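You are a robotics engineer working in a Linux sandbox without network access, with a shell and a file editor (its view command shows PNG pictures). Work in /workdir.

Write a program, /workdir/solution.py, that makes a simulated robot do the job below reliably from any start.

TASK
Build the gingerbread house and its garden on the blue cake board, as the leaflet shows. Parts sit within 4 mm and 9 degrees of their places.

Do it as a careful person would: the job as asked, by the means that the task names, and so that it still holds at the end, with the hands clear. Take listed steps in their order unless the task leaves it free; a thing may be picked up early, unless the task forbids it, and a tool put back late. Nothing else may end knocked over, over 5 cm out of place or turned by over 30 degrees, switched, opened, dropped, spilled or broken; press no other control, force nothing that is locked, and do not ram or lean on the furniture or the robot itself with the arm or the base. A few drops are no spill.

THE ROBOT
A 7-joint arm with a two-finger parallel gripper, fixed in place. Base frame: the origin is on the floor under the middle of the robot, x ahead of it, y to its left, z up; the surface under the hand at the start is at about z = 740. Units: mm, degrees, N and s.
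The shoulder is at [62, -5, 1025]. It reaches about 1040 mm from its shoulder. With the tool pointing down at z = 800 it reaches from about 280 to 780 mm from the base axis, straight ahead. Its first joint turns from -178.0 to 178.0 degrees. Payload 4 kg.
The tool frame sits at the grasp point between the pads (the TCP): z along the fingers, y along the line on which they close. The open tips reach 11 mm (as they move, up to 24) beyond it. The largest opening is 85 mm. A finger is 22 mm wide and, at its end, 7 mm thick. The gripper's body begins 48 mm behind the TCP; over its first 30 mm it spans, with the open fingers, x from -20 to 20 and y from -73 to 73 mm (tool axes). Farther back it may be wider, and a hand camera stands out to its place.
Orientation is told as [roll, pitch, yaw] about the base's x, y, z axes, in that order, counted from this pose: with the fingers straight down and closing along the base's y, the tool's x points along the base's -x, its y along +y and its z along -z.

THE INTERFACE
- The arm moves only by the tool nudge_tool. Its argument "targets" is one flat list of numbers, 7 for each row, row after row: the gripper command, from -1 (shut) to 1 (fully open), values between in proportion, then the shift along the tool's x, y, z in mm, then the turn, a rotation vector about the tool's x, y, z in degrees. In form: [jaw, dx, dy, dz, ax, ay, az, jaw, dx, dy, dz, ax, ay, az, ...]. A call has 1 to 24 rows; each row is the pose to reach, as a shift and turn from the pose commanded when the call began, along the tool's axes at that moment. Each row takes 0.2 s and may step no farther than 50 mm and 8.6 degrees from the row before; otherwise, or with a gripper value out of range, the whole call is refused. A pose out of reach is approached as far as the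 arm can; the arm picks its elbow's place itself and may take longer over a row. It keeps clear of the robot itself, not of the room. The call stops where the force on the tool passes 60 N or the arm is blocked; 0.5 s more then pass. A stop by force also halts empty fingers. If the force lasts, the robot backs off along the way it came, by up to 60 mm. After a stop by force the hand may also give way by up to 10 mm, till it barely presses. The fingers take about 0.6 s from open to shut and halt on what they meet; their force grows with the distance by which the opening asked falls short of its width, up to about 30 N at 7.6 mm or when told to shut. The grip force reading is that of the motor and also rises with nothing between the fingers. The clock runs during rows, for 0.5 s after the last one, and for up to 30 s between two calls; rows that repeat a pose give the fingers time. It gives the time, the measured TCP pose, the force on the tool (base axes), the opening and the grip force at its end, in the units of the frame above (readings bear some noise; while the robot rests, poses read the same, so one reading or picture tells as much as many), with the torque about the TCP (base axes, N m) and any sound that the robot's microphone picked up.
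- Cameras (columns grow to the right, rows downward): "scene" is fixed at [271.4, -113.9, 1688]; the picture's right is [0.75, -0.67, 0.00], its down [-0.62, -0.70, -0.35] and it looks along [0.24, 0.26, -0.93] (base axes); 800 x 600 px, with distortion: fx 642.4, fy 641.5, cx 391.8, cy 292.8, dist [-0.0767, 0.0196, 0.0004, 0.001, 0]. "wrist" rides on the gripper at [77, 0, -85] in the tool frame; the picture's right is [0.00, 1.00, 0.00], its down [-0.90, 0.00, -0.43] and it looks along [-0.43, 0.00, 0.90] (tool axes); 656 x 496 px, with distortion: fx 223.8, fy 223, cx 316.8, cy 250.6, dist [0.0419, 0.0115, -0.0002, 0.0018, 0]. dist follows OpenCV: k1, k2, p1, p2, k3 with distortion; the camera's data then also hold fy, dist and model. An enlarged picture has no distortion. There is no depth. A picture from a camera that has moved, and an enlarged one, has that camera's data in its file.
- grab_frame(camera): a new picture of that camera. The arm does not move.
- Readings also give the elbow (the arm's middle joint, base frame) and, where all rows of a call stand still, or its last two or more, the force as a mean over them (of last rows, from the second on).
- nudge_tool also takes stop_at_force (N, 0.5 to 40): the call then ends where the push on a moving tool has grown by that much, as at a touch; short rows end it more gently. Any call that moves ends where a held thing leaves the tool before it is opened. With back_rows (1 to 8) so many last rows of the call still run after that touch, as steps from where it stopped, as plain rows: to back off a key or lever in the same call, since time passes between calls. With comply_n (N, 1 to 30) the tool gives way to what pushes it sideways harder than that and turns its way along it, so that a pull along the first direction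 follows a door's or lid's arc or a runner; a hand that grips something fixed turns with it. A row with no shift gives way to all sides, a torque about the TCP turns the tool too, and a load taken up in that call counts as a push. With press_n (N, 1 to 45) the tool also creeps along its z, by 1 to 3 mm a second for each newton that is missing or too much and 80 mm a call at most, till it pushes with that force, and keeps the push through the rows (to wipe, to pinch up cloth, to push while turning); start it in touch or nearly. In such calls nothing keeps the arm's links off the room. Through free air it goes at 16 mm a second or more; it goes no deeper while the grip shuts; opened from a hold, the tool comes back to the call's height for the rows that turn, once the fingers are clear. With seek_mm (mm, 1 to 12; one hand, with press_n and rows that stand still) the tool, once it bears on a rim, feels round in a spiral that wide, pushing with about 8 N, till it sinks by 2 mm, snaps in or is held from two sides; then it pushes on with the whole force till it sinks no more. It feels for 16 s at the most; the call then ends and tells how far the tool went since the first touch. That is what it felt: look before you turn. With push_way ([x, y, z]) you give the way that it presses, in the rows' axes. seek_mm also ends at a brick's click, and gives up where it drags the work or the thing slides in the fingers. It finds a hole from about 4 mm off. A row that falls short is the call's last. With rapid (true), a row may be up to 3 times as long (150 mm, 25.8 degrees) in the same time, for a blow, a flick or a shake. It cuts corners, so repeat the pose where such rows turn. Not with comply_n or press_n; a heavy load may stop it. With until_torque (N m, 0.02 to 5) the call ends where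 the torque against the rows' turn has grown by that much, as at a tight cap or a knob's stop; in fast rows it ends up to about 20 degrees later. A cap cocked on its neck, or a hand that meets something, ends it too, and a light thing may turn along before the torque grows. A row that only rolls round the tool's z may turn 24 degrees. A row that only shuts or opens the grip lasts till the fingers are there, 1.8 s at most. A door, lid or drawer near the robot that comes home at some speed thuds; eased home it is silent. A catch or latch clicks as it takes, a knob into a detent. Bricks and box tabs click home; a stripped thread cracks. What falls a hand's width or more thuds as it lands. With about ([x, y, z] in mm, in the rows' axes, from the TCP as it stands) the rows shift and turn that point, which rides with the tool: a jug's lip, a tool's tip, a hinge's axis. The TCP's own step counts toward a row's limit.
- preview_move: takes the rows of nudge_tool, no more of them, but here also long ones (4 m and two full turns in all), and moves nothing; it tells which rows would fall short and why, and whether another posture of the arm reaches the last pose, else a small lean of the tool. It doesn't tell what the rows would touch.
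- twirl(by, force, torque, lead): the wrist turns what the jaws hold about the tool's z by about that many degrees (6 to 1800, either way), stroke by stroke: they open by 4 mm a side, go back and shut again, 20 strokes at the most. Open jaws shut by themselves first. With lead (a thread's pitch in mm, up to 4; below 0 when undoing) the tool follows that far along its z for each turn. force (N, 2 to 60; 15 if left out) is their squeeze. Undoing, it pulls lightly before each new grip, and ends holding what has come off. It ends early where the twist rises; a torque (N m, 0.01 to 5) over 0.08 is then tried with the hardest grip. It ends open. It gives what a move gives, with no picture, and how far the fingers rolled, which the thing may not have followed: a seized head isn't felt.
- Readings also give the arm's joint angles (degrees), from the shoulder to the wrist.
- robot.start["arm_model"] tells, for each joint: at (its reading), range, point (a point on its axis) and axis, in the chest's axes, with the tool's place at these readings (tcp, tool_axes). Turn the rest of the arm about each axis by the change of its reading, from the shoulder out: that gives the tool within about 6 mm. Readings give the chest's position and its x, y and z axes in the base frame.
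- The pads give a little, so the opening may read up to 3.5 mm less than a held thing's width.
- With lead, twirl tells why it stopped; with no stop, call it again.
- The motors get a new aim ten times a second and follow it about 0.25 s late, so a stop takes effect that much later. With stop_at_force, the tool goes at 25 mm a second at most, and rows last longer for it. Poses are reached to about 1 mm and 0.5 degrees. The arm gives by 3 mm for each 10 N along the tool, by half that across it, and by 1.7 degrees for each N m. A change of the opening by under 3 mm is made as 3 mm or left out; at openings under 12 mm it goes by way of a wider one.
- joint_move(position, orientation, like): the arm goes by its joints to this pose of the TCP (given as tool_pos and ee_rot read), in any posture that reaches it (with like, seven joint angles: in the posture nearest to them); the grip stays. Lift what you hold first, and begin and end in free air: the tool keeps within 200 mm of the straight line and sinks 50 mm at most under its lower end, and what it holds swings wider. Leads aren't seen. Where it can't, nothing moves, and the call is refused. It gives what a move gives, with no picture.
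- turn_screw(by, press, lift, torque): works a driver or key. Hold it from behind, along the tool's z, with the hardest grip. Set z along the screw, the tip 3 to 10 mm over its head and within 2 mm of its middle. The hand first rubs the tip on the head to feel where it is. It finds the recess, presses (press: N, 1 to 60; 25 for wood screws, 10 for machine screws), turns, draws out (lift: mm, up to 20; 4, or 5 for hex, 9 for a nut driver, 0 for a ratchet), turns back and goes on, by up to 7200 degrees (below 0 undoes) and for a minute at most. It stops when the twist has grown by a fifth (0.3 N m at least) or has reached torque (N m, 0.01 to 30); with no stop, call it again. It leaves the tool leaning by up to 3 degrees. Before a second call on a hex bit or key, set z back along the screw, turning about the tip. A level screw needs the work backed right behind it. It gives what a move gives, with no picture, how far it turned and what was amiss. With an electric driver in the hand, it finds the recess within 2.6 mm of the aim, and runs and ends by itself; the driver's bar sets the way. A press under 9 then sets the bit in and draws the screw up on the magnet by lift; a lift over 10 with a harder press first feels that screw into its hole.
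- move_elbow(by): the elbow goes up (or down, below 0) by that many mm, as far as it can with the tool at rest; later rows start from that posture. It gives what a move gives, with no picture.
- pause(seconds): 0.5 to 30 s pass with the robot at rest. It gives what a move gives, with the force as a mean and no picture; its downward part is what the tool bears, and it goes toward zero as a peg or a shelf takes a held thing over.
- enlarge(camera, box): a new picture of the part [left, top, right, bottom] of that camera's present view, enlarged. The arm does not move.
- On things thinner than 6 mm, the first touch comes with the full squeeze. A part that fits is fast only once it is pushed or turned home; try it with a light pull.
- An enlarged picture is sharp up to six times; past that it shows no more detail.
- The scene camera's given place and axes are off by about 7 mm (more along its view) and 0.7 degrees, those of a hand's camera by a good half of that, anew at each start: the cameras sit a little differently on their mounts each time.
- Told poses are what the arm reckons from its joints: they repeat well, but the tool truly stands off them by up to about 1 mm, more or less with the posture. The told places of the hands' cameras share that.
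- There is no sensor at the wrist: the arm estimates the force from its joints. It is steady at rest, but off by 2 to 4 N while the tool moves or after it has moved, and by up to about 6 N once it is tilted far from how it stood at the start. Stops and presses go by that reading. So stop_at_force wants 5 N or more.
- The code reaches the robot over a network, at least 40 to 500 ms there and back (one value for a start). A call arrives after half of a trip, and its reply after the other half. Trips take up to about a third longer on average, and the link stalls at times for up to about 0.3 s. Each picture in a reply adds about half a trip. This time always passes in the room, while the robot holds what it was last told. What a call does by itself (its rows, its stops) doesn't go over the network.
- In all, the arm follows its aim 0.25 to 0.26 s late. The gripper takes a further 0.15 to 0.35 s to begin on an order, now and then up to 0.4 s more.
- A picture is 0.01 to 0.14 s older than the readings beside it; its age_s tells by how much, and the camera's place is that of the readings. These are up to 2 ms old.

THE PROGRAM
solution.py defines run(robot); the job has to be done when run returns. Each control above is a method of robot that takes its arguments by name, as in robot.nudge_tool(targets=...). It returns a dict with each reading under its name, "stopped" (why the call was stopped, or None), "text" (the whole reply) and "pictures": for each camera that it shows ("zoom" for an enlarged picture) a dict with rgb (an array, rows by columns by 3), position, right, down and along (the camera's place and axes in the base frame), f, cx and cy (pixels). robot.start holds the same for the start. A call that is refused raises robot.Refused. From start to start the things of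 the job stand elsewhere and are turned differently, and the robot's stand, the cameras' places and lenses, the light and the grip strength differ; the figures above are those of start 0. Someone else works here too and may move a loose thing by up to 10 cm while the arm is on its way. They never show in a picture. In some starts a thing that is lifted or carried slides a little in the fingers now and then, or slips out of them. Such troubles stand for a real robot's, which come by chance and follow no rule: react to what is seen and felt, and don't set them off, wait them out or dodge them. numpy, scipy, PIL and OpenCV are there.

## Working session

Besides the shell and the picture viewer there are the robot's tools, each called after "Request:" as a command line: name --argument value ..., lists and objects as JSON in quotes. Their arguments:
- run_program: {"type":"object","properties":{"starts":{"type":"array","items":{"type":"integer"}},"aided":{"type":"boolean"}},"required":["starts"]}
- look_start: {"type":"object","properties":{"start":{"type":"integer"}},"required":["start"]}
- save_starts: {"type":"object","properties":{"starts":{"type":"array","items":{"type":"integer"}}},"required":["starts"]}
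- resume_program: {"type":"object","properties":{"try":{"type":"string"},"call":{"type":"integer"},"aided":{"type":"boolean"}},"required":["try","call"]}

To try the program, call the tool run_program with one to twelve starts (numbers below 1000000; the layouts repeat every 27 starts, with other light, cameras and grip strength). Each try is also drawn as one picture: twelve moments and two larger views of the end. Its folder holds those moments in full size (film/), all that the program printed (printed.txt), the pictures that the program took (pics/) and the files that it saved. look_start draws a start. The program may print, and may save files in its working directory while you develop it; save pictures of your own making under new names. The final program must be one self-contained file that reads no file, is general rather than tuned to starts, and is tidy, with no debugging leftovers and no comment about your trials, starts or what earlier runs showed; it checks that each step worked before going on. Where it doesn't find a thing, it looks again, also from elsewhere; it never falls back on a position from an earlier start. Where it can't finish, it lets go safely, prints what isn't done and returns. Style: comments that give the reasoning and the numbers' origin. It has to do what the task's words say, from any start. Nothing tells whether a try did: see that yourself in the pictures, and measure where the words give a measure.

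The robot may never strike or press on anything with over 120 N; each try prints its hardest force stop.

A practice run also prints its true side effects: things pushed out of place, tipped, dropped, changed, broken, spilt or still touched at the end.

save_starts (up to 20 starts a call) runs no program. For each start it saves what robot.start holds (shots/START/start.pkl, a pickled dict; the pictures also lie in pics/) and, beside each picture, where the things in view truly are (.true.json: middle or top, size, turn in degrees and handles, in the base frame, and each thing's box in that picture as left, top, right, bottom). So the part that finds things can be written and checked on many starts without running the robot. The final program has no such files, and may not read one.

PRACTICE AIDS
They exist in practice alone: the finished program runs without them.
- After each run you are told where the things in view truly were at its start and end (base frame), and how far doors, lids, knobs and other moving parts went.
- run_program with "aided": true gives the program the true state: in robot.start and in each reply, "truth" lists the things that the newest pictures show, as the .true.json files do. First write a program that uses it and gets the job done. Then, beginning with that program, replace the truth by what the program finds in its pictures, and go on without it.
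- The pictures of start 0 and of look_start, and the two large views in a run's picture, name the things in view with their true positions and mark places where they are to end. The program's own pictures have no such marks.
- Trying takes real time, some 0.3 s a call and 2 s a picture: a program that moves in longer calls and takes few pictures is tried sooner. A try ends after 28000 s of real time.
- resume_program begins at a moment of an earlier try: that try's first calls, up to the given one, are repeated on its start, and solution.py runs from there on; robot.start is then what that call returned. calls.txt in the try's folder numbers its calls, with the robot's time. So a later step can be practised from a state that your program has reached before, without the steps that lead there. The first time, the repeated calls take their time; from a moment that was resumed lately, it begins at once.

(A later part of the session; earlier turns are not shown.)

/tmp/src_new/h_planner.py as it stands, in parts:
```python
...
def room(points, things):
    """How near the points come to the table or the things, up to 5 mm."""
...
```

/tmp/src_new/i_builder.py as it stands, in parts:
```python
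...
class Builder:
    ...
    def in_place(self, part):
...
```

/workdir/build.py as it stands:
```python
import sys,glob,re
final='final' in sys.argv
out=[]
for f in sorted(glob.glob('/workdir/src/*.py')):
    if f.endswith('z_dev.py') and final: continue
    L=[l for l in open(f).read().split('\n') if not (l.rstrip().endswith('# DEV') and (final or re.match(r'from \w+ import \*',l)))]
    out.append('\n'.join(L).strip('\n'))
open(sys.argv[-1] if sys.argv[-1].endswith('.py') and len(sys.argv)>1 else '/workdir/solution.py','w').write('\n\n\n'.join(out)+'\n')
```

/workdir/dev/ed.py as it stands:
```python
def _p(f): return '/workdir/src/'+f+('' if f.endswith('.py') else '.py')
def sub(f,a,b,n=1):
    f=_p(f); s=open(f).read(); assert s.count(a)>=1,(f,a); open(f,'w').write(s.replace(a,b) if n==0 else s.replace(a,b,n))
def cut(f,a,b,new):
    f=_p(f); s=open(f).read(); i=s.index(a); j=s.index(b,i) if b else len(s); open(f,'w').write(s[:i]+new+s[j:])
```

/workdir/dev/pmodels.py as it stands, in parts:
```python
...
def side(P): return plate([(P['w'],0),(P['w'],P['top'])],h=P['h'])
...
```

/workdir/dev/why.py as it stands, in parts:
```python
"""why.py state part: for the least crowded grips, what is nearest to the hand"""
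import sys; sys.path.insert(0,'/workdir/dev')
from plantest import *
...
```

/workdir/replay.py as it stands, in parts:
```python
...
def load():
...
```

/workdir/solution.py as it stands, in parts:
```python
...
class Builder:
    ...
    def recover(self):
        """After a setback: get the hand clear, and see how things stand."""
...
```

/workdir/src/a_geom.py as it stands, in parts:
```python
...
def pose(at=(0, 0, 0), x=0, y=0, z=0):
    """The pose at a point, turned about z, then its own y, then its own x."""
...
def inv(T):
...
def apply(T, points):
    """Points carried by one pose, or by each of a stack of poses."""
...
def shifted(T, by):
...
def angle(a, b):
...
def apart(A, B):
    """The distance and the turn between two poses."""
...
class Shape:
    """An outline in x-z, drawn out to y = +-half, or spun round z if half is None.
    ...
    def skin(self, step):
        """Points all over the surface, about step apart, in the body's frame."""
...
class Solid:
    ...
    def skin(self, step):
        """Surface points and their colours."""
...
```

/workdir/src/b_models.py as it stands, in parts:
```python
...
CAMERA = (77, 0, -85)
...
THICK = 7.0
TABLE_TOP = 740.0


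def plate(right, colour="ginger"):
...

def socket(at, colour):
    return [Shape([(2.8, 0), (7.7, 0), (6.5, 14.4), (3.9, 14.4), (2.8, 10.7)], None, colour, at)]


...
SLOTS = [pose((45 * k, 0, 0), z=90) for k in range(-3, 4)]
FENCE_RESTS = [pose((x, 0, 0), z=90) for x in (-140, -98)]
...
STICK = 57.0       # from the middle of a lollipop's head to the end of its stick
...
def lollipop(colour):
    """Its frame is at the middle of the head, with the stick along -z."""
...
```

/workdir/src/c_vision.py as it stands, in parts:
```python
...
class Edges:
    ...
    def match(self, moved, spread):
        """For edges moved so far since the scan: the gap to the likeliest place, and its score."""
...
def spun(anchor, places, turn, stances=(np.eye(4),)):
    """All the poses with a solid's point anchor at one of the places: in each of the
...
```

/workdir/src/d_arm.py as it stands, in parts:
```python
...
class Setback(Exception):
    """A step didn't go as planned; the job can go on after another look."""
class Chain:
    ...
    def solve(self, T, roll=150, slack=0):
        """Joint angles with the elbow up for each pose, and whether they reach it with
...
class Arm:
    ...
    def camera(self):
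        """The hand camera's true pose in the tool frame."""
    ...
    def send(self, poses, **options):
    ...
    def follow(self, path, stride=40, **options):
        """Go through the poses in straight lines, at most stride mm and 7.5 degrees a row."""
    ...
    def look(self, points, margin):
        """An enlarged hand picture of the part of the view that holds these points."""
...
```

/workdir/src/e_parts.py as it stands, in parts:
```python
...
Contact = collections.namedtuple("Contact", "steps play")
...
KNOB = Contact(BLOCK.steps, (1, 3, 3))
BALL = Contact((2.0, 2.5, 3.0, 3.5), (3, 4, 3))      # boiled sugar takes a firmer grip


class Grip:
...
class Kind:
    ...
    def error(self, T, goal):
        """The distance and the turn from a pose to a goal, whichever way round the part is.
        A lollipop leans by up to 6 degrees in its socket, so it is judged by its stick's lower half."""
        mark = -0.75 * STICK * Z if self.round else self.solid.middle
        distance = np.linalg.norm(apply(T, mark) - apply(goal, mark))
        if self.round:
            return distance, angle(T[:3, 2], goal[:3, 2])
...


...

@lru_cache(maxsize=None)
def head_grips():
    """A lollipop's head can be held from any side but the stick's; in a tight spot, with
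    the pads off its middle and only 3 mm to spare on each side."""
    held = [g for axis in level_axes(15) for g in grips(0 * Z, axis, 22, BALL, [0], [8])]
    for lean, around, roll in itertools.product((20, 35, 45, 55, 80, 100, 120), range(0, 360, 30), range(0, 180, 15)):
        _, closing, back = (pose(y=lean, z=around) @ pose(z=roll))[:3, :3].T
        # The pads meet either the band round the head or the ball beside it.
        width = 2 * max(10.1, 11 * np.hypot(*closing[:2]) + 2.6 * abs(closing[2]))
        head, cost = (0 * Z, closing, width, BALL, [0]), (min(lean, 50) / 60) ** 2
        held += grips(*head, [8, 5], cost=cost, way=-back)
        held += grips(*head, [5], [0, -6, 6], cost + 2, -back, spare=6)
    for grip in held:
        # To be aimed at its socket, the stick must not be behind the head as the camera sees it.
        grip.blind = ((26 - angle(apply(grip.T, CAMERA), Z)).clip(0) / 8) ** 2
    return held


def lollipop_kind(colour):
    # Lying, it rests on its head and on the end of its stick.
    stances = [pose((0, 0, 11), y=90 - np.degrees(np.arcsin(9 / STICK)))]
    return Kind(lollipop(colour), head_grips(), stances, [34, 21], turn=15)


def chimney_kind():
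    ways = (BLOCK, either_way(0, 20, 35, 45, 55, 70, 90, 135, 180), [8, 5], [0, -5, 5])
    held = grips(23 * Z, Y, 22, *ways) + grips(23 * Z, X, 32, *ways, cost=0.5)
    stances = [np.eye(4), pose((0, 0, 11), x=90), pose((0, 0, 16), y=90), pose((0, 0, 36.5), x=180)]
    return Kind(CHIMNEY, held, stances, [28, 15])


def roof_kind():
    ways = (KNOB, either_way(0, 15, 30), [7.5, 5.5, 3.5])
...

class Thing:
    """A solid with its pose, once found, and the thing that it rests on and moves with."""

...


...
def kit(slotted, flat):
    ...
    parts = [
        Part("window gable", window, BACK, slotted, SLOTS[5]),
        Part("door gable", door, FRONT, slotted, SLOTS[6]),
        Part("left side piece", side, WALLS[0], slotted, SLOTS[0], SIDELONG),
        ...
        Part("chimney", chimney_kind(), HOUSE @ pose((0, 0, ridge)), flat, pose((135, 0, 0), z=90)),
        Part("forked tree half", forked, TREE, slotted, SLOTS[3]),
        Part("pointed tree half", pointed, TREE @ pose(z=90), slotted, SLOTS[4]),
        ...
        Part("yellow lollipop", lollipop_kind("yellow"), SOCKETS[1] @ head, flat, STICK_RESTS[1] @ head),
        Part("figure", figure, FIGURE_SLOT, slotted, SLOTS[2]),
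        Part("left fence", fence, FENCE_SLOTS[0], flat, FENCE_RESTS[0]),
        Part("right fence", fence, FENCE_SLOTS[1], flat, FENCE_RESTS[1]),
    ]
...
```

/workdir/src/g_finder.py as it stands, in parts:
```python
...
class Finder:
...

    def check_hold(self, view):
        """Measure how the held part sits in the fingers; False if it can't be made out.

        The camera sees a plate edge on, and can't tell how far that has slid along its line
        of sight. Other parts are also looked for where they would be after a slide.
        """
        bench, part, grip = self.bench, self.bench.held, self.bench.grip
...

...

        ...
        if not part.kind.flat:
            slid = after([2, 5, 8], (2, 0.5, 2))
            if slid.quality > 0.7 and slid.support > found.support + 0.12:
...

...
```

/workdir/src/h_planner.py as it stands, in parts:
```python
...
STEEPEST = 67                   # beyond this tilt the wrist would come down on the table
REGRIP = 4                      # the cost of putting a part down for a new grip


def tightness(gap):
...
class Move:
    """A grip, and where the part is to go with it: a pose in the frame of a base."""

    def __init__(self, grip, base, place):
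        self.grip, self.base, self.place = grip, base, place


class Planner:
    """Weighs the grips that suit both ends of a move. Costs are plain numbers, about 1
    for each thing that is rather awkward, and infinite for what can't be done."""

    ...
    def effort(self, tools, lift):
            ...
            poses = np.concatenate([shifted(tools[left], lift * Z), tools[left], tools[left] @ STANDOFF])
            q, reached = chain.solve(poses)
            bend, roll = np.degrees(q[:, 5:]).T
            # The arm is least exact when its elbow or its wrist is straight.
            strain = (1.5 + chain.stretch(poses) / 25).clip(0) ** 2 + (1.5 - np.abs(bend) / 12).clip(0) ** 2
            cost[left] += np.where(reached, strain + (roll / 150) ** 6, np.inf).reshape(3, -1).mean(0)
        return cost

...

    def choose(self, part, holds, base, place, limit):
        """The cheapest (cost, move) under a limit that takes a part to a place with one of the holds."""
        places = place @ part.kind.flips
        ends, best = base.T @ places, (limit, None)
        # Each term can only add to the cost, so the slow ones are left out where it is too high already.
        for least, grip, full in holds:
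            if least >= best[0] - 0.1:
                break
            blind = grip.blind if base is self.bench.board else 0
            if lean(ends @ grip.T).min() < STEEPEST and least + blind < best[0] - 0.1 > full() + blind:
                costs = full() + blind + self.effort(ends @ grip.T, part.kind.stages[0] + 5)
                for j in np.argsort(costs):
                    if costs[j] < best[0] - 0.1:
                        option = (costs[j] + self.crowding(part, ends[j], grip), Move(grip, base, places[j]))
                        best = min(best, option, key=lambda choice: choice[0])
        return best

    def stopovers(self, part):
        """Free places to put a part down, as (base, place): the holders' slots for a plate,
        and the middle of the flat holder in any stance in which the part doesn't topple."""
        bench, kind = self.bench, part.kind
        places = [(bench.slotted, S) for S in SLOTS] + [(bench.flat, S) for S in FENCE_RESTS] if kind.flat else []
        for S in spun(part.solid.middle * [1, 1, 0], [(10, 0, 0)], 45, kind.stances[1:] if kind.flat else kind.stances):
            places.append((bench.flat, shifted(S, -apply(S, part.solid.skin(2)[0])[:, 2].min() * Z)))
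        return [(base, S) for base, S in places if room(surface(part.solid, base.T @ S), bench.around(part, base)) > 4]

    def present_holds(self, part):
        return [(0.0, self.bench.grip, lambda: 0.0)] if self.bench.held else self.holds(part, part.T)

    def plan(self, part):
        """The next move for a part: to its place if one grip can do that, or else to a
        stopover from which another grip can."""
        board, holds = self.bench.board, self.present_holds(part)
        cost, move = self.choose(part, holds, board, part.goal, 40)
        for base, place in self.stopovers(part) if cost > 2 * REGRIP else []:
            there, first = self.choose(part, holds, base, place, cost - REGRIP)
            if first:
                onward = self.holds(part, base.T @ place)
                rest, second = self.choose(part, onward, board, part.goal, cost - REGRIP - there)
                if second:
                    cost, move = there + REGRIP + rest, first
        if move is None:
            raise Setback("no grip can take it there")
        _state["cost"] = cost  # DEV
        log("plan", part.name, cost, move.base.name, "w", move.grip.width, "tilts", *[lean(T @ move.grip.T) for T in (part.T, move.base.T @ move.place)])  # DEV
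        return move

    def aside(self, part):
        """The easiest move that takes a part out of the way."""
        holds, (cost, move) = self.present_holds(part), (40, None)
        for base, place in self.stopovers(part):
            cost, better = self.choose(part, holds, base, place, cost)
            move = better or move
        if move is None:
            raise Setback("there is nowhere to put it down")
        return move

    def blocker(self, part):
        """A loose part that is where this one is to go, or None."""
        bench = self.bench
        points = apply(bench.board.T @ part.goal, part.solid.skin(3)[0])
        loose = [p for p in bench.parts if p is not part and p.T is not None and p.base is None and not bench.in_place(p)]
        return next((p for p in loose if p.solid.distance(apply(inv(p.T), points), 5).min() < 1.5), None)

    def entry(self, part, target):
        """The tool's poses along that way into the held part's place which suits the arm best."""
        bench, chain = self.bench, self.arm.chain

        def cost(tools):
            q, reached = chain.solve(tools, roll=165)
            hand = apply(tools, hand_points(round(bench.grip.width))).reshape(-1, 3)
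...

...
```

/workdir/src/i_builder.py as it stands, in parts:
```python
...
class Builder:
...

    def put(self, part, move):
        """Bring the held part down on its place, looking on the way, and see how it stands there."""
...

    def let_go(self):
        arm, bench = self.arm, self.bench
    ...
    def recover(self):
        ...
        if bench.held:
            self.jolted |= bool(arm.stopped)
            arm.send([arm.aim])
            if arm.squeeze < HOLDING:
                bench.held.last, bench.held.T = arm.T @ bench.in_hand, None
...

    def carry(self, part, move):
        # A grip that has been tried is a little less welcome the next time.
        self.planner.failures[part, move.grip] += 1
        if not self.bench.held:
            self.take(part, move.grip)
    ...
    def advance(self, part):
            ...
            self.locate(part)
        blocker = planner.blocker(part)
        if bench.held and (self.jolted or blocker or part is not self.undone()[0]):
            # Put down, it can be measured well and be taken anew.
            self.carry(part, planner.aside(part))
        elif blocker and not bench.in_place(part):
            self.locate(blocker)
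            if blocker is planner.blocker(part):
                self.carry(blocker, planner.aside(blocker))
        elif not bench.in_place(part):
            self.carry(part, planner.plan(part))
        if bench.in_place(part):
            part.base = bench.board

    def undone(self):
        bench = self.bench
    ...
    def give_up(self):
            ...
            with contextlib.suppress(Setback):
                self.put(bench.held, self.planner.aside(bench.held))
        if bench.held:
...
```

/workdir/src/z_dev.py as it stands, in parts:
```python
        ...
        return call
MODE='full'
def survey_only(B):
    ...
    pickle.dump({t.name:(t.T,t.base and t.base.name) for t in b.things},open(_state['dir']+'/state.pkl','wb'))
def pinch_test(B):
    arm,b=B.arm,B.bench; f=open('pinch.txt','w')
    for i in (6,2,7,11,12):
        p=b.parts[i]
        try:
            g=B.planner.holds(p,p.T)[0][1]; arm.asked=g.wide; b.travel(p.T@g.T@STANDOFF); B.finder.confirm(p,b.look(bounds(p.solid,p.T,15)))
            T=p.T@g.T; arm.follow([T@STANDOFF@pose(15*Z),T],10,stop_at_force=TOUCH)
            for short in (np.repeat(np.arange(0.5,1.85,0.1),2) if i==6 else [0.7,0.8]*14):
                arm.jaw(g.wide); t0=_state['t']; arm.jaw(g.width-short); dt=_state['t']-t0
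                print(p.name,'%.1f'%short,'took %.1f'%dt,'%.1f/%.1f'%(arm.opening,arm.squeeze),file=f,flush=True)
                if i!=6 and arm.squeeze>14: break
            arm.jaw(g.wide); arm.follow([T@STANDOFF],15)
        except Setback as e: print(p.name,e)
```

```bash
cd /workdir && cp -r src bak/src_033 && cat > /tmp/e1.py <<'EOF'
import sys; sys.path.insert(0,'/workdir/dev')
from ed import *
# --- parts
sub('e_parts.py','''BALL = Contact((2.0, 2.5, 3.0, 3.5), (3, 4, 3))      # boiled sugar takes a firmer grip
''','''BALL = Contact((2.0, 2.5, 3.0, 3.5), (3, 4, 3))      # boiled sugar takes a firmer grip
ROD = Contact((0.75, 1.25, 2.0), (1, 3, 1))
''')
sub('e_parts.py','''        mark = -0.75 * STICK * Z if self.round else self.solid.middle
        distance = np.linalg.norm(apply(T, mark) - apply(goal, mark))
''','''        marks = [-0.75 * STICK * Z] if self.round else [self.solid.middle, 0 * Z]
        distance = np.linalg.norm(apply(T, marks) - apply(goal, marks), axis=1).max()
''')
sub('e_parts.py','''        A lollipop leans by up to 6 degrees in its socket, so it is judged by its stick's lower half."""''',
'''        It is judged by its middle and its foot; a lollipop, which leans by up to 6 degrees in
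        its socket, by its stick's lower half."""''')
cut('e_parts.py','@lru_cache(maxsize=None)\ndef head_grips','def chimney_kind','''@lru_cache(maxsize=None)
def lollipop_grips():
    """The head can be held from any side but the stick's; in a tight spot, with the pads off
    its middle and only 3 mm to spare on each side. The stick serves to fetch it out of a corner."""
    held = [g for axis in level_axes(15) for g in grips(0 * Z, axis, 22, BALL, [0], [8])]
    for lean, around, roll in itertools.product((20, 35, 45, 55, 80, 100, 120), range(0, 360, 30), range(0, 180, 15)):
        _, closing, back = (pose(y=lean, z=around) @ pose(z=roll))[:3, :3].T
        # The pads meet either the band round the head or the ball beside it.
        width = 2 * max(10.1, 11 * np.hypot(*closing[:2]) + 2.6 * abs(closing[2]))
        head, cost = (0 * Z, closing, width, BALL, [0]), (min(lean, 50) / 60) ** 2
        held += grips(*head, [8, 5], cost=cost, way=-back)
        held += grips(*head, [5], [0, -6, 6], cost + 2, -back, spare=6)
    for grip in held:
        # To be aimed at its socket, the stick must not be behind the head as the camera sees it.
        # Nor must it be seen side on, which hides its lean toward the camera.
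        sight = angle(apply(grip.T, CAMERA), Z)
        grip.blind = ((26 - sight).clip(0) / 8) ** 2 + ((sight - 48).clip(0) / 10) ** 2
    for along, around in itertools.product((25, 35, 45), range(0, 360, 30)):
        back, closing, _ = pose(z=around)[:3, :3].T
        for grip in grips(-along * Z, closing, 4, ROD, either_way(0, 12, 25, 40), [4, 2.5], cost=6, way=-back):
            grip.blind = np.inf
            held.append(grip)
    return held


def lollipop_kind(colour):
    # Lying, it rests on its head and on the end of its stick.
    stances = [pose((0, 0, 11), y=90 - np.degrees(np.arcsin(9 / STICK)))]
    return Kind(lollipop(colour), lollipop_grips(), stances, [34, 21], turn=15)


''')
sub('e_parts.py','either_way(0, 20, 35, 45, 55, 70, 90, 135, 180)','either_way(0, 20, 35, 45, 55, 70, 90, 110, 125, 135, 160, 180)')
sub('e_parts.py','''class Thing:
''','''def corner_first(half):
    """The ways into a slot with a block (7.4 mm high) at each end, for a plate with a foot of
    this half length. There is only 1.4 mm to spare, and a corner that lands on a block swings
    farther onto it. So one corner goes down first, well inside, and is slid up to its block,
    which leaves all the room to the other one."""
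    ways = []
    for end in (-1, 1):
        corner = pose(end * half * X)
        tipped = corner @ pose(y=end * np.degrees(np.arcsin(6.5 / (2 * half)))) @ inv(corner)
        way = [shifted(tipped, (end * x, 0, z)) for x, z in ((-3, 12), (-3, 3.5), (1.2, 3.5))] + [pose((end * 1.2, 0, 2))]
        # A repeated pose keeps the lagging arm from cutting a corner.
        ways.append(np.repeat(way, 2, 0))
    return ways


class Thing:
''')
sub('e_parts.py','BACK, slotted, SLOTS[5])','BACK, slotted, SLOTS[5], corner_first(50))')
sub('e_parts.py','FRONT, slotted, SLOTS[6])','FRONT, slotted, SLOTS[6], corner_first(50))')
sub('e_parts.py','TREE, slotted, SLOTS[3])','TREE, slotted, SLOTS[3], corner_first(29))')
sub('e_parts.py','FIGURE_SLOT, slotted, SLOTS[2])','FIGURE_SLOT, slotted, SLOTS[2], corner_first(19))')
sub('e_parts.py','flat, FENCE_RESTS[0])','flat, FENCE_RESTS[0], corner_first(32))')
sub('e_parts.py','flat, FENCE_RESTS[1])','flat, FENCE_RESTS[1], corner_first(32))')
# --- planner
sub('h_planner.py','''            q, reached = chain.solve(poses)
''','''            q, reached = chain.solve(poses, roll=168)
''')
sub('h_planner.py','''            cost[left] += np.where(reached, strain + (roll / 150) ** 6, np.inf).reshape(3, -1).mean(0)''',
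'''            # The last joint stops at 175 degrees, and how far it has to turn also depends on the elbow.
            strain += (roll / 150) ** 6 + ((np.abs(roll) - 145).clip(0) / 7) ** 2
            cost[left] += np.where(reached, strain, np.inf).reshape(3, -1).mean(0)''')
cut('h_planner.py','    def stopovers','    def present_holds','''    def stopovers(self, part):
        """Free places to put a part down, as (base, place): the holders' slots for a plate, and
        the flat holder, if possible its middle, in any stance in which the part doesn't topple."""
        bench, kind = self.bench, part.kind

        def free(base, places):
            return [(base, S) for S in places if room(surface(part.solid, base.T @ S), bench.around(part, base)) > 8]

        found = []
        for x in (10, 70, -45):
            if len(found) < 6:
                places = spun(part.solid.middle * [1, 1, 0], [x * X], 45, kind.stances[1:] if kind.flat else kind.stances)
                found += free(bench.flat, [shifted(S, -apply(S, part.solid.skin(2)[0])[:, 2].min() * Z) for S in places])
        return free(bench.slotted, SLOTS) + free(bench.flat, FENCE_RESTS) + found if kind.flat else found

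''')
sub('h_planner.py','bench.around(part, base)) > 8]','bench.around(part, base)) > 4]')
cut('h_planner.py','    def plan(self, part)','    def entry(','''    def plan(self, part):
        """The next move for a part: to its place if one grip can do that, or else to a
        stopover from which another grip can. None if there is no such move."""
        board, holds = self.bench.board, self.present_holds(part)
        cost, move = self.choose(part, holds, board, part.goal, DEAREST)
        for base, place in self.stopovers(part) if cost > 2 * REGRIP else []:
            there, first = self.choose(part, holds, base, place, cost - REGRIP)
            if first:
                onward = self.holds(part, base.T @ place)
                rest, second = self.choose(part, onward, board, part.goal, cost - REGRIP - there)
                if second:
                    cost, move = there + REGRIP + rest, first
        _state["cost"] = cost  # DEV
        move and log("plan", part.name, cost, move.base.name, "w", move.grip.width, "tilts", *[lean(T @ move.grip.T) for T in (part.T, move.base.T @ move.place)])  # DEV
        return move

    def aside(self, part):
        """The easiest move that takes a part out of the way, or None."""
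        holds, (cost, move) = self.present_holds(part), (DEAREST, None)
        for base, place in self.stopovers(part):
            cost, better = self.choose(part, holds, base, place, cost)
            move = better or move
        return move

    def loose(self, part):
        """The other parts that aren't built in yet, nearest first."""
        bench = self.bench
        parts = [p for p in bench.parts if p is not part and p.T is not None and not bench.in_place(p)]
        return sorted(parts, key=lambda p: apart(p.T, part.T)[0])

    def blocker(self, part):
        """A loose part that is where this one is to go, or None."""
        points = apply(self.bench.board.T @ part.goal, part.solid.skin(3)[0])
        return next((p for p in self.loose(part) if p.solid.distance(apply(inv(p.T), points), 5).min() < 1.5), None)

    def hindrance(self, part):
        """A loose part that keeps the hand from this one and can be put aside, or None."""
        for other in self.loose(part)[:3]:
            T, other.T = other.T, None
            freed = self.plan(part)
            other.T = T
            if freed and self.aside(other):
                return other
        return None

''')
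sub('h_planner.py','''REGRIP = 4                      # the cost of putting a part down for a new grip
''','''REGRIP = 4                      # the cost of putting a part down for a new grip
DEAREST = 50                    # the cost beyond which a move isn't worth trying
''')
sub('h_planner.py','chain.solve(tools, roll=165)','chain.solve(tools, roll=170)')
# --- finder
sub('g_finder.py','''    def check_hold(self, view):
        """Measure how the held part sits in the fingers; False if it can't be made out.

        The camera sees a plate edge on, and can't tell how far that has slid along its line
        of sight. Other parts are also looked for where they would be after a slide.
        """''','''    def check_hold(self, view, pushed=False):
        """Measure how the held part sits in the fingers; False if it can't be made out.

        The camera sees a plate edge on, and can't tell how far that has slid along its line
        of sight. Other parts are also looked for where they would be after a slide: down by
        their weight, or up if they may have been pushed against something.
        """''')
sub('g_finder.py','slid = after([2, 5, 8], (2, 0.5, 2))','slid = after([-3, -6, -9, -12] if pushed else [2, 5, 8], (2, 0.5, 2))')
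# --- builder
cut('i_builder.py','    def put(self','    def let_go','''    def probe(self, part, move):
        """Put a lollipop's stick 5 mm into its socket, and see that it has gone in. One that
        stands on the rim pushes the head up through the fingers with too little force to be felt."""
        arm, bench = self.arm, self.bench
        arm.follow([self.aim(part, move, SOCKET_TOP - 5)], 6, stop_at_force=TOUCH)
        self.check_push()
        if (arm.T @ bench.in_hand - self.target(part, move))[2, 3] > SOCKET_TOP - 2:
            self.jolted = True
            raise Setback("it has missed its socket")

    def check_push(self):
        bench = self.bench
        view = bench.look(bounds(bench.held.solid, self.arm.T @ bench.in_hand, 15))
        self.finder.check_hold(view, pushed=True)
        show("push", [view], [], bench)  # DEV

    def put(self, part, move):
        """Bring the held part down on its place, looking on the way, and see how it stands there."""
        arm, bench = self.arm, self.bench
        high, low = part.kind.stages
        bench.travel(self.aim(part, move, high))
        self.sight(part, move)
        heights = [high - 2, low]
        for _ in range(3):
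            arm.follow([self.aim(part, move, h) for h in heights], 10, stop_at_force=TOUCH)
            self.sight(part, move)
            distance, turn = apart(arm.T @ bench.in_hand, shifted(self.target(part, move), low * Z))
            log("off by", distance, turn)  # DEV
            if distance < 2 and turn < 2:
                break
            heights = [low]
        path = [self.aim(part, move, low - 1)]
        if move.base is bench.board and part.kind.round:
            arm.follow(path, 6, stop_at_force=TOUCH)
            self.probe(part, move)
            path = []
        elif move.base is bench.board:
            path += list(self.planner.entry(part, self.target(part, move)))
        try:
            arm.follow([*path, self.aim(part, move, 0.3)], 6, stop_at_force=TOUCH)
        except Setback:
            # A touch this near to the seat is only the part arriving there.
            if apart(arm.T, self.aim(part, move, 0))[0] > 3:
                raise
        part.T = arm.T @ bench.in_hand
        log("seated", *part.kind.error(part.T, move.base.T @ move.place))  # DEV
        self.let_go()
        self.finder.study(part, [bench.look(bounds(part.solid, part.T, 25))])
        log("left", *part.kind.error(part.T, move.base.T @ move.place), true_err(part, bench))  # DEV

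''')
sub('i_builder.py','''            self.jolted |= bool(arm.stopped)
            arm.send([arm.aim])
''','''            if arm.stopped:
                self.jolted = True
                self.check_push()
            arm.send([arm.aim])
''')
sub('i_builder.py','''    def carry(self, part, move):
''','''    def carry(self, part, move):
        if move is None:
            raise Setback(f"no grip can move the {part.name}")
''')
cut('i_builder.py','''        blocker = planner.blocker(part)
''','''        if bench.in_place(part):
            part.base''','''        blocker = planner.blocker(part)
        if bench.held:
            # Put down, it can be measured well and be taken anew.
            due = part is self.undone()[0] and not (self.jolted or blocker)
            self.carry(part, (planner.plan(part) if due else None) or planner.aside(part))
        elif not bench.in_place(part):
            move = None if blocker else planner.plan(part)
            other = None if move else blocker or planner.hindrance(part)
            if other:
                self.locate(other)
                self.carry(other, planner.aside(other))
            else:
                self.carry(part, move)
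''')
sub('i_builder.py','''                self.put(bench.held, self.planner.aside(bench.held))''','''                self.carry(bench.held, self.planner.aside(bench.held))''')
sub('b_models.py','''def socket(at, colour):
    return [Shape([(2.8, 0), (7.7, 0), (6.5, 14.4), (3.9, 14.4), (2.8, 10.7)], None, colour, at)]''','''def socket(at, colour):
    return [Shape([(2.8, 0), (7.7, 0), (6.5, SOCKET_TOP), (3.9, SOCKET_TOP), (2.8, 10.7)], None, colour, at)]''')
sub('b_models.py','''TABLE_TOP = 740.0
''','''TABLE_TOP = 740.0
SOCKET_TOP = 14.4
''')
EOF
python /tmp/e1.py && python build.py && sed -n '/def advance/,/def undone/p' src/i_builder.py; sed -n '/^def apply/,/^def apart/p' src/a_geom.py | head -60
```

```text
    def advance(self, part):
        """Make the next move with a part that isn't known to be in its place."""
        bench, planner = self.bench, self.planner
        if not bench.held:
            self.locate(part)
        blocker = planner.blocker(part)
        if bench.held:
            # Put down, it can be measured well and be taken anew.
            due = part is self.undone()[0] and not (self.jolted or blocker)
            self.carry(part, (planner.plan(part) if due else None) or planner.aside(part))
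        elif not bench.in_place(part):
            move = None if blocker else planner.plan(part)
            other = None if move else blocker or planner.hindrance(part)
            if other:
                self.locate(other)
                self.carry(other, planner.aside(other))
            else:
                self.carry(part, move)
        if bench.in_place(part):
            part.base = bench.board

    def undone(self):
def apply(T, points):
    """Points carried by one pose, or by each of a stack of poses."""
    moved = np.asarray(points, float) @ np.swapaxes(T[..., :3, :3], -1, -2)
    return moved + (T[:3, 3] if T.ndim == 2 else T[..., None, :3, 3])


def shifted(T, by):
    T = T.copy()
    T[..., :3, 3] += by
    return T


def unit(v):
    return v / np.linalg.norm(v, axis=-1, keepdims=True).clip(1e-9)


def angle(a, b):
    return np.degrees(np.arccos(np.clip(np.sum(unit(a) * unit(b), -1), -1, 1)))


def apart(A, B):
```

```bash
cd /workdir && python - <<'EOF'
import sys; sys.path.insert(0,'/workdir/dev')
from ed import *
sub('i_builder.py','''            if other:
                self.locate(other)
                self.carry(other, planner.aside(other))
            else:
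                self.carry(part, move)
''','''            if other is None:
                self.carry(part, move)
            else:
                self.locate(other)
                if not bench.in_place(other):
                    self.carry(other, planner.aside(other))
''')
EOF
cat > dev/plantest.py <<'EOF'
import sys,time,re; sys.path.insert(0,'/workdir')
from replay import *
m=load(); m._state['dir']='/tmp'
class Fake:
    Refused=Exception
    def __init__(s,n): s.start=pickle.load(open(f'/workdir/shots/{n}/start.pkl','rb'))
def load_state(name):
    B=m.Builder(Fake(int(re.match(r'\d+',name)[0]))); b=B.bench
    st=pickle.load(open(f'/workdir/dev/state{name}.pkl','rb')); by={t.name:t for t in b.things}
    for t in b.things: t.T,t.base=st[t.name][0],by.get(st[t.name][1])
    return B,by
def test(n):
    B,by=load_state(n); b=B.bench; P=B.planner; out=[]; t0=time.time()
    for p in b.parts:
        s=''
        for k in range(4):
            if p.T is None: s+='LOST'; break
            if b.in_place(p): break
            if p.base is p.holder and p.kind.flat: s='.'; break
            mv=P.plan(p); c=m._state['cost']
            if mv is None:
                o=P.hindrance(p)
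                if o is None: s+='FAIL'; break
                mv=P.aside(o); o.T=mv.base.T@mv.place; s+='(%s)'%o.name[:3]; continue
            s+='%.0f'%c+('s' if mv.grip.width==4 else '')+('' if mv.base is b.board else '>')
            p.T=mv.base.T@mv.place
        out.append(s); p.T,p.base=b.board.T@p.goal,b.board
    print('%3s'%n,' '.join('%3s'%o for o in out),' %.0fs'%(time.time()-t0),flush=True)
if __name__=='__main__':
    for n in sys.argv[1:]: test(n)
EOF
sed -i '/^def load_state/,/^    return B,by/d' dev/why.py
(python dev/plantest.py 20b 24 > /tmp/p1.txt 2>&1 &) ; python dev/plantest.py 17b 5; sleep 30; cat /tmp/p1.txt
```

```text
17b                                         FAIL   .   .   .  30s
  5   .   .   .   .   1   2   3   .   .   0   8   .   .   .  12s
20b                         12>5   .   . 12>6   0   .   .   .  19s
 24   .   .   .   .   3   2   0   .   . 30s>7 13>6   .   .   .  33s
```

```bash
cd /workdir && python - <<'EOF'
import sys; sys.path.insert(0,'/workdir/dev')
from ed import *
sub('h_planner.py','''    """A grip, and where the part is to go with it: a pose in the frame of a base."""

    def __init__(self, grip, base, place):
        self.grip, self.base, self.place = grip, base, place
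''','''    """A grip, and where the part is to go with it: a pose in the frame of a base."""

    def __init__(self, cost, grip=None, base=None, place=None):
        self.cost, self.grip, self.base, self.place = cost, grip, base, place

    def __bool__(self):
        """A move without a grip stands for none at all, at the most that one may cost."""
        return self.grip is not None
''')
cut('h_planner.py','    def choose(','    def stopovers','''    def choose(self, part, holds, base, place, limit):
        """The cheapest move under a limit that takes a part to a place with one of the holds."""
        places = place @ part.kind.flips
        ends, best = base.T @ places, Move(limit)
        # Each term can only add to the cost, so the slow ones are left out where it is too high already.
        for least, grip, full in holds:
            if least >= best.cost - 0.1:
                break
            blind = grip.blind if base is self.bench.board else 0
            if lean(ends @ grip.T).min() < STEEPEST and least + blind < best.cost - 0.1 > full() + blind:
                costs = full() + blind + self.effort(ends @ grip.T, part.kind.stages[0] + 5)
                for j in np.argsort(costs):
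                    if costs[j] < best.cost - 0.1:
                        option = Move(costs[j] + self.crowding(part, ends[j], grip), grip, base, places[j])
                        best = min(best, option, key=lambda move: move.cost)
        return best

''')
cut('h_planner.py','    def plan(self, part)','    def loose(','''    def plan(self, part, limit=DEAREST):
        """The next move for a part: to its place if one grip can do that, or else to a
        stopover from which another grip can. Its cost is that of the whole way."""
        board, holds = self.bench.board, self.present_holds(part)
        move = self.choose(part, holds, board, part.goal, limit)
        for base, place in self.stopovers(part) if move.cost > 2 * REGRIP else []:
            first = self.choose(part, holds, base, place, move.cost - REGRIP)
            if first:
                onward = self.holds(part, base.T @ place)
                second = self.choose(part, onward, board, part.goal, move.cost - REGRIP - first.cost)
                if second:
                    move = first
                    move.cost += REGRIP + second.cost
        move and log("plan", part.name, move.cost, move.base.name, "w", move.grip.width, "tilts", *[lean(T @ move.grip.T) for T in (part.T, move.base.T @ move.place)])  # DEV
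        return move

    def aside(self, part, limit=DEAREST):
        """The easiest move that takes a part out of the way."""
        holds, move = self.present_holds(part), Move(limit)
        for base, place in self.stopovers(part):
            move = self.choose(part, holds, base, place, move.cost) or move
        return move

''')
cut('h_planner.py','    def hindrance','    def entry(','''    def hindrance(self, part, cost):
        """A loose part nearby without which this one's move would cost much less, or None."""
        for other in self.loose(part)[:3] if cost > AWKWARD else []:
            T, other.T = other.T, None
            freed = self.plan(part, cost - 2 * REGRIP)
            other.T = T
            if freed and self.aside(other, cost - 2 * REGRIP):
                return other
        return None

''')
sub('h_planner.py','''DEAREST = 50                    # the cost beyond which a move isn't worth trying
''','''AWKWARD = 20                    # the cost beyond which it may pay to move a neighbour first
DEAREST = 50                    # the cost beyond which a move isn't worth trying
''')
sub('i_builder.py','''        if move is None:
            raise Setback(f"no grip''','''        if not move:
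            raise Setback(f"no grip''')
sub('i_builder.py','''(planner.plan(part) if due else None) or planner.aside(part))''','''due and planner.plan(part) or planner.aside(part))''')
sub('i_builder.py','''            other = None if move else blocker or planner.hindrance(part)
''','''            other = blocker or planner.hindrance(part, move.cost)
''')
EOF
python - <<'EOF'
p='/workdir/dev/plantest.py'; s=open(p).read()
a=s.index("            mv=P.plan(p)"); b=s.index("            s+='%.0f'")
s=s[:a]+'''            mv=P.plan(p); c=mv.cost; o=P.hindrance(p,c)
            if o:
                mv=P.aside(o); o.T=mv.base.T@mv.place; s+='(%s%.0f)'%(o.name[:3],mv.cost); continue
            if not mv: s+='FAIL'; break
'''+s[b:]
open(p,'w').write(s)
EOF
(python dev/plantest.py 24 > /tmp/p1.txt 2>&1 &) ; python dev/why.py 17b "yellow lollipop" 14; sleep 50; cat /tmp/p1.txt
```

```text
at [224.  429.4 764.7] axes [[-0.6 -0.   0.8]
 [-0.1  1.   0. ]
 [-0.8 -0.  -0.6]] in flat [-51.5 213.6  14.7] in leaflet [ -24.7 -285.1   24.7] in board [-33.1 -18.7  10.7]
598
tilt 47 z[-0.3  0.6 -0.7] y[ 0.5 -0.5 -0.7] w4 cost 6.9 effort 1.2 crowd inf  red lollipop -0.4
tilt 47 z[-0.3  0.6 -0.7] y[-0.5  0.5  0.7] w4 cost 6.9 effort 2.1 crowd inf  red lollipop -0.4
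tilt 47 z[-0.3  0.6 -0.7] y[ 0.5 -0.5 -0.7] w4 cost 6.4 effort 1.2 crowd inf  red lollipop -0.8
tilt 47 z[-0.3  0.6 -0.7] y[-0.5  0.5  0.7] w4 cost 6.4 effort 2.1 crowd inf  red lollipop -0.8
tilt 66 z[ 0.2  0.9 -0.4] y[ 0.5 -0.5 -0.7] w4 cost 6.5 effort inf crowd inf  red lollipop -1.2
tilt 66 z[ 0.2  0.9 -0.4] y[-0.5  0.5  0.7] w4 cost 6.5 effort inf crowd inf  red lollipop -1.2
tilt 66 z[ 0.2  0.9 -0.4] y[ 0.5 -0.5 -0.7] w4 cost 6.0 effort inf crowd inf  red lollipop -1.4
tilt 66 z[ 0.2  0.9 -0.4] y[-0.5  0.5  0.7] w4 cost 6.0 effort inf crowd inf  red lollipop -1.4
tilt 66 z[ 0.2  0.9 -0.4] y[ 0.5 -0.5 -0.7] w4 cost 6.5 effort inf crowd inf  red lollipop -2.4
tilt 66 z[ 0.2  0.9 -0.4] y[-0.5  0.5  0.7] w4 cost 6.5 effort inf crowd inf  red lollipop -2.4
tilt  5 z[-0.1 -0.  -1. ] y[ 0.1 -1.  -0. ] w4 cost 6.9 effort 0.0 crowd inf  right roof -2.5
tilt  5 z[-0.1 -0.  -1. ] y[-0.1  1.   0. ] w4 cost 6.9 effort 0.3 crowd inf  right roof -2.5
tilt 66 z[ 0.2  0.9 -0.4] y[ 0.5 -0.5 -0.7] w4 cost 6.0 effort inf crowd inf  red lollipop -2.6
tilt 66 z[ 0.2  0.9 -0.4] y[-0.5  0.5  0.7] w4 cost 6.0 effort inf crowd inf  red lollipop -2.6
 24   .   .   .   .   3   2   0   .   . (yel6)16   6   .   .   .  45s
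```

```bash
cd /workdir && python - <<'EOF'
p='/workdir/src/z_dev.py'; s=open(p).read()
s=s[:s.index('def pinch_test')]+'''def pinch_test(B):
    arm,b,P=B.arm,B.bench,B.planner
    for p in b.parts[4:6]: p.T=p.T
    for p in b.parts[9:11]:
        try:
            B.locate(p)
            for k in range(3):
                hs=[h for h in P.holds(p,p.T) if h[1].width==4]
                mv=P.choose(p,hs,b.flat,inv(b.flat.T)@p.T,60)
                if not mv: print('no move'); break
                B.carry(p,mv); P.failures[p,mv.grip]+=2
        except Setback as e: print(p.name,e); B.recover()
'''
s=s.replace("MODE='full'","MODE='pinch'")
open(p,'w').write(s)
EOF
python build.py && grep -n "^MODE" solution.py
```

```text
2358:MODE='pinch'
```

Request:
run_program --starts '[58,71]' --aided true

```text
start 58: the program ran to its end; ended at 129 s after 52 calls; force stops 0; side effects: none; picture: runs/034_start58/film.png
truly, at the start (base frame, mm): blue cake board middle [587.0, 319.0, 754.0], turned -90.0 degrees; gingerbread window gable middle [611.0, 548.0, 803.0], turned -87.0 degrees; gingerbread door gable middle [656.0, 550.0, 803.0], turned -87.0 degrees; gingerbread side piece middle [386.0, 538.0, 781.0], turned -87.0 degrees; gingerbread side piece middle [431.0, 540.0, 781.0], turned -87.0 degrees; gingerbread roof piece middle [478.0, 96.0, 762.0], turned -2.0 degrees; gingerbread roof piece middle [570.0, 92.0, 762.0], turned -2.0 degrees; gingerbread chimney middle [647.0, 89.0, 768.0], turned -92.0 degrees; forked tree half middle [521.0, 544.0, 783.0], turned -87.0 degrees; pointed tree half middle [566.0, 546.0, 793.0], turned -87.0 degrees; gingerbread figure middle [476.0, 542.0, 783.0], turned -87.0 degrees; red lollipop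 middle [627.0, 49.0, 757.0], turned 9.0 degrees; yellow lollipop middle [665.0, 153.0, 753.0], turned 72.0 degrees; gingerbread fence middle [373.0, 100.0, 766.0], turned -92.0 degrees; gingerbread fence middle [415.0, 98.0, 766.0], turned -92.0 degrees; dolly peg middle [400.0, 651.0, 747.0], turned -85.0 degrees
truly, at the end (base frame, mm): blue cake board middle [587.0, 319.0, 754.0], turned -90.0 degrees; gingerbread window gable middle [611.0, 548.0, 803.0], turned -87.0 degrees; gingerbread door gable middle [656.0, 550.0, 803.0], turned -87.0 degrees; gingerbread side piece middle [386.0, 538.0, 781.0], turned -87.0 degrees; gingerbread side piece middle [431.0, 540.0, 781.0], turned -87.0 degrees; gingerbread roof piece middle [477.0, 96.0, 762.0], turned -2.0 degrees; gingerbread roof piece middle [569.0, 92.0, 762.0], turned -2.0 degrees; gingerbread chimney middle [647.0, 89.0, 768.0], turned -92.0 degrees; forked tree half middle [521.0, 544.0, 783.0], turned -87.0 degrees; pointed tree half middle [566.0, 546.0, 793.0], turned -87.0 degrees; gingerbread figure middle [476.0, 542.0, 783.0], turned -87.0 degrees; red lollipop middle [627.0, 49.0, 757.0], turned 9.0 degrees; yellow lollipop middle [672.0, 148.0, 765.0], turned 61.0 degrees; gingerbread fence middle [373.0, 100.0, 766.0], turned -92.0 degrees; gingerbread fence middle [415.0, 98.0, 766.0], turned -92.0 degrees; flat holder middle [512.0, 95.0, 752.0], turned -92.0 degrees
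no move
yellow lollipop the arm was stopped: stopped in row 5: the held thing left the tool; the commanded pose is now the measured one
All parts are in their places.

start 71: the program ran to its end; ended at 199 s after 79 calls; force stops 0; side effects: none; picture: runs/034_start71/film.png
truly, at the start (base frame, mm): blue cake board middle [238.0, 464.0, 754.0], turned 38.0 degrees; gingerbread window gable middle [160.0, 700.0, 803.0], turned -47.0 degrees; gingerbread door gable middle [193.0, 731.0, 803.0], turned -47.0 degrees; gingerbread side piece middle [-4.0, 546.0, 781.0], turned -47.0 degrees; gingerbread side piece middle [28.0, 577.0, 781.0], turned -47.0 degrees; gingerbread roof piece middle [386.0, 290.0, 762.0], turned 45.0 degrees; gingerbread roof piece middle [451.0, 355.0, 762.0], turned 45.0 degrees; gingerbread chimney middle [551.0, 424.0, 758.0], turned -45.0 degrees; forked tree half middle [94.0, 638.0, 783.0], turned -47.0 degrees; pointed tree half middle [127.0, 669.0, 793.0], turned -47.0 degrees; gingerbread figure middle [61.0, 608.0, 783.0], turned -47.0 degrees; red lollipop middle [508.0, 463.0, 752.0], turned 143.0 degrees; yellow lollipop middle [486.0, 411.0, 760.0], turned 119.0 degrees; gingerbread fence middle [312.0, 216.0, 766.0], turned -45.0 degrees; gingerbread fence middle [341.0, 245.0, 766.0], turned -45.0 degrees; dolly peg middle [-72.0, 637.0, 747.0], turned -40.0 degrees
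truly, at the end (base frame, mm): blue cake board middle [238.0, 464.0, 754.0], turned 38.0 degrees; gingerbread window gable middle [160.0, 700.0, 803.0], turned -47.0 degrees; gingerbread door gable middle [193.0, 731.0, 803.0], turned -47.0 degrees; gingerbread side piece middle [-4.0, 546.0, 781.0], turned -47.0 degrees; gingerbread side piece middle [28.0, 577.0, 781.0], turned -47.0 degrees; gingerbread roof piece middle [386.0, 290.0, 762.0], turned 45.0 degrees; gingerbread roof piece middle [451.0, 355.0, 762.0], turned 45.0 degrees; gingerbread chimney middle [551.0, 424.0, 758.0], turned -45.0 degrees; forked tree half middle [94.0, 638.0, 783.0], turned -47.0 degrees; pointed tree half middle [127.0, 669.0, 793.0], turned -47.0 degrees; gingerbread figure middle [61.0, 608.0, 783.0], turned -47.0 degrees; red lollipop middle [508.0, 463.0, 752.0], turned 143.0 degrees; yellow lollipop middle [486.0, 414.0, 760.0], turned 119.0 degrees; gingerbread fence middle [312.0, 216.0, 766.0], turned -45.0 degrees; gingerbread fence middle [341.0, 245.0, 766.0], turned -45.0 degrees; flat holder middle [411.0, 315.0, 752.0], turned -45.0 degrees
no move
All parts are in their places.
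```

```bash
cd /workdir && grep -v "confirm\|candidate\|\] board\|holder q" runs/034_start58/log.txt | tail -n +28 | cut -c1-200 | grep -A14 "take true" | head -30; grep -v "   arm\|confirm\|candidate\|\] board\|holder q" runs/034_start71/log.txt | tail -24 | cut -c1-160
```

```text
[110/32] take true-est [ 0.2 -0.2  0.3] tilt 96/96 yaw 72.0/-19
[113/32]    arm [644.9, 170.8, 773.4] [30.2, 5.0, 166.9] o14.7 g0.1 F[-0.1, 0.5, 1.3] q[35, 70, 21, 45, 7, 82, -42]   [-0.43 -0.03  0.05 -0.26  0.24  0.26]
[114/32]    arm [645.0, 170.8, 773.4] [30.2, 4.5, 166.9] o3.9 g19.2 F[0.3, 0.2, 0.6] q[35, 71, 21, 44, 7, 83, -41]   [-0.25 -0.05  0.04 -0.24 -0.21 -0.01]
[114/32] pinch 4 0.75 3.90 19.20
[116/32]    arm [645.6, 170.5, 846.8] [30.0, 4.6, 166.9] o3.6 g0.0 F[-0.6, 0.9, 0.2] q[35, 65, 21, 42, 8, 89, -39] stopped in row 5: the held thing left the tool; the commanded pose is now the measure
[116/32] MOVED yellow lollipop [672.0, 148.0, 765.0] 61.00 128 pic 17
[116/32] hold q0.14/0.00 s0.03 n80 [ 0.4  -0.05 -0.06  0.26  0.28 -0.01] true-est [-60.1   2.6  14.4] tilt 128/96 yaw 61.0/-21
[117/32]    arm [645.6, 170.5, 846.6] [30.1, 4.6, 166.9] o3.6 g0.1 F[-0.9, 0.6, -0.4] q[35, 66, 21, 42, 8, 89, -39]   [-0.02 -0.1   0.17 -0.1  -0.    0.  ]
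[118/32]    arm [645.6, 170.5, 846.6] [30.1, 4.6, 166.9] o14.4 g0.0 F[-0.9, 0.7, -0.3] q[35, 66, 21, 42, 8, 89, -39]   [-0.01 -0.08  0.14 -0.09 -0.    0.  ]
[120/32]    arm [647.3, 193.2, 885.5] [30.1, 4.6, 166.9] o14.4 g0.0 F[-0.2, -0.8, -1.4] q[35, 66, 21, 32, 7, 98, -38]   [-0.37 -0.01  0.04 -0.09 -0.    0.  ]
[124/33]    arm [284.0, 346.5, 1100.2] [-0.1, 20.1, -129.5] o14.4 g0.0 F[1.3, 0.6, -1.4] q[54, 0, -5, 100, 3, 60, -10]   [-0.31 -0.77 -0.33  0.08  0.1   0.06]
[126/33]    arm [393.4, 214.0, 1099.7] [-0.3, 19.9, -151.6] o14.4 g0.0 F[-0.6, 2.7, 0.8] q[41, -3, 7, 103, 2, 60, -6]   [-0.65  0.14  0.08  0.24 -0.1   0.15]
[129/33]    arm [446.1, 50.8, 1100.3] [0.0, 19.9, -173.3] o14.4 g0.1 F[-0.1, 1.5, -0.5] q[28, -4, 19, 104, 3, 60, -3]   [ 0.63  0.52 -0.09  0.05 -0.1  -0.13]
[129/37] search yellow lollipop q0.88/0.48 s0.63 n237 at [688.1 141.7 749.3] ypr [157.2  49.4 179.5] true-est [-0.7 -0.2  0.1] tilt 128/131 yaw 61.0/157
[122/35] pinch 4 0.75 4.00 25.40
[126/35] hold q0.98/0.92 s0.42 n56 [-0.28  0.3  -0.1  -0.01  1.78 -0.14] true-est [-0.1 -0.  -1.1] tilt 86/85 yaw 119.0/-152
[128/35] hold q0.97/0.91 s0.41 n55 [-0.28  0.27 -0.08 -0.01  1.69 -0.2 ] true-est [-0.5 -0.1 -1. ] tilt 88/87 yaw 119.0/-147
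[128/35] off by 0.64 0.21
[132/35] seated 0.48 0.11
[140/36] study yellow lollipop q0.98/0.97 s0.46 n220 at [506.8 424.1 761.4] ypr [-144.8  -88.3   -6.1] true-est [ 0.4  0.5 -0.6] tilt 88/88 yaw 119.0/-145
[140/36] left 1.38 1.51 TRUE [ 139.9 -135.3  -26.6] tilt 88
[147/37] take true-est [ 0.4  0.4 -0.4] tilt 88/88 yaw 119.0/-151
[152/37] pinch 4 0.75 4.00 25.00
[155/37] hold q0.98/0.97 s0.35 n64 [-1.09  0.09  0.27  0.1   1.02  0.19] true-est [-0.8 -0.1 -0.1] tilt 88/87 yaw 119.0/-151
[158/37] hold q0.97/0.92 s0.33 n59 [-1.08  0.13  0.27  0.1   1.1   0.16] true-est [-0.7 -0.1 -0.4] tilt 89/88 yaw 119.0/-146
[158/37] off by 0.46 0.28
[161/37] seated 0.63 0.29
[170/38] study yellow lollipop q0.99/0.98 s0.44 n204 at [506.9 425.2 761.8] ypr [-148.5  -86.7   -2.1] true-est [-0.4  0.3 -0.8] tilt 87/87 yaw 119.0/-149
[170/38] left 1.19 1.60 TRUE [ 140.5 -134.5  -27.6] tilt 87
[176/39] take true-est [-0.5  0.4 -0.8] tilt 87/87 yaw 119.0/-151
[181/39] pinch 4 0.75 4.00 25.50
[184/39] hold q1.00/1.00 s0.43 n64 [-0.33  0.09 -0.39  0.01  1.23  0.05] true-est [ 0.1 -0.5 -0.6] tilt 86/86 yaw 119.0/-150
[187/40] hold q0.98/0.93 s0.41 n64 [-0.4   0.13 -0.36  0.01  1.19  0.03] true-est [ 0.3 -0.3 -0.4] tilt 87/87 yaw 119.0/-154
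[187/40] off by 0.58 0.21
[190/40] seated 0.71 0.08
[194/40] MOVED yellow lollipop [486.0, 414.0, 760.0] 119.00 86 pic 29
[198/41] study yellow lollipop q0.99/0.98 s0.46 n218 at [507.4 425.5 761. ] ypr [-154.   -86.7    3.3] true-est [ 0.4 -0.4 -0.8] tilt 86/87 yaw 119.0/-154
[198/41] left 0.99 0.13 TRUE [ 141.1 -133.7  -27.6] tilt 86
```

```bash
cd /workdir && sed -i "s/^MODE='pinch'/MODE='full'/" src/z_dev.py && python build.py && grep -n "^MODE" solution.py && rm -rf bak/src_035 && cp -r src bak/src_035
```

```text
2358:MODE='full'
```

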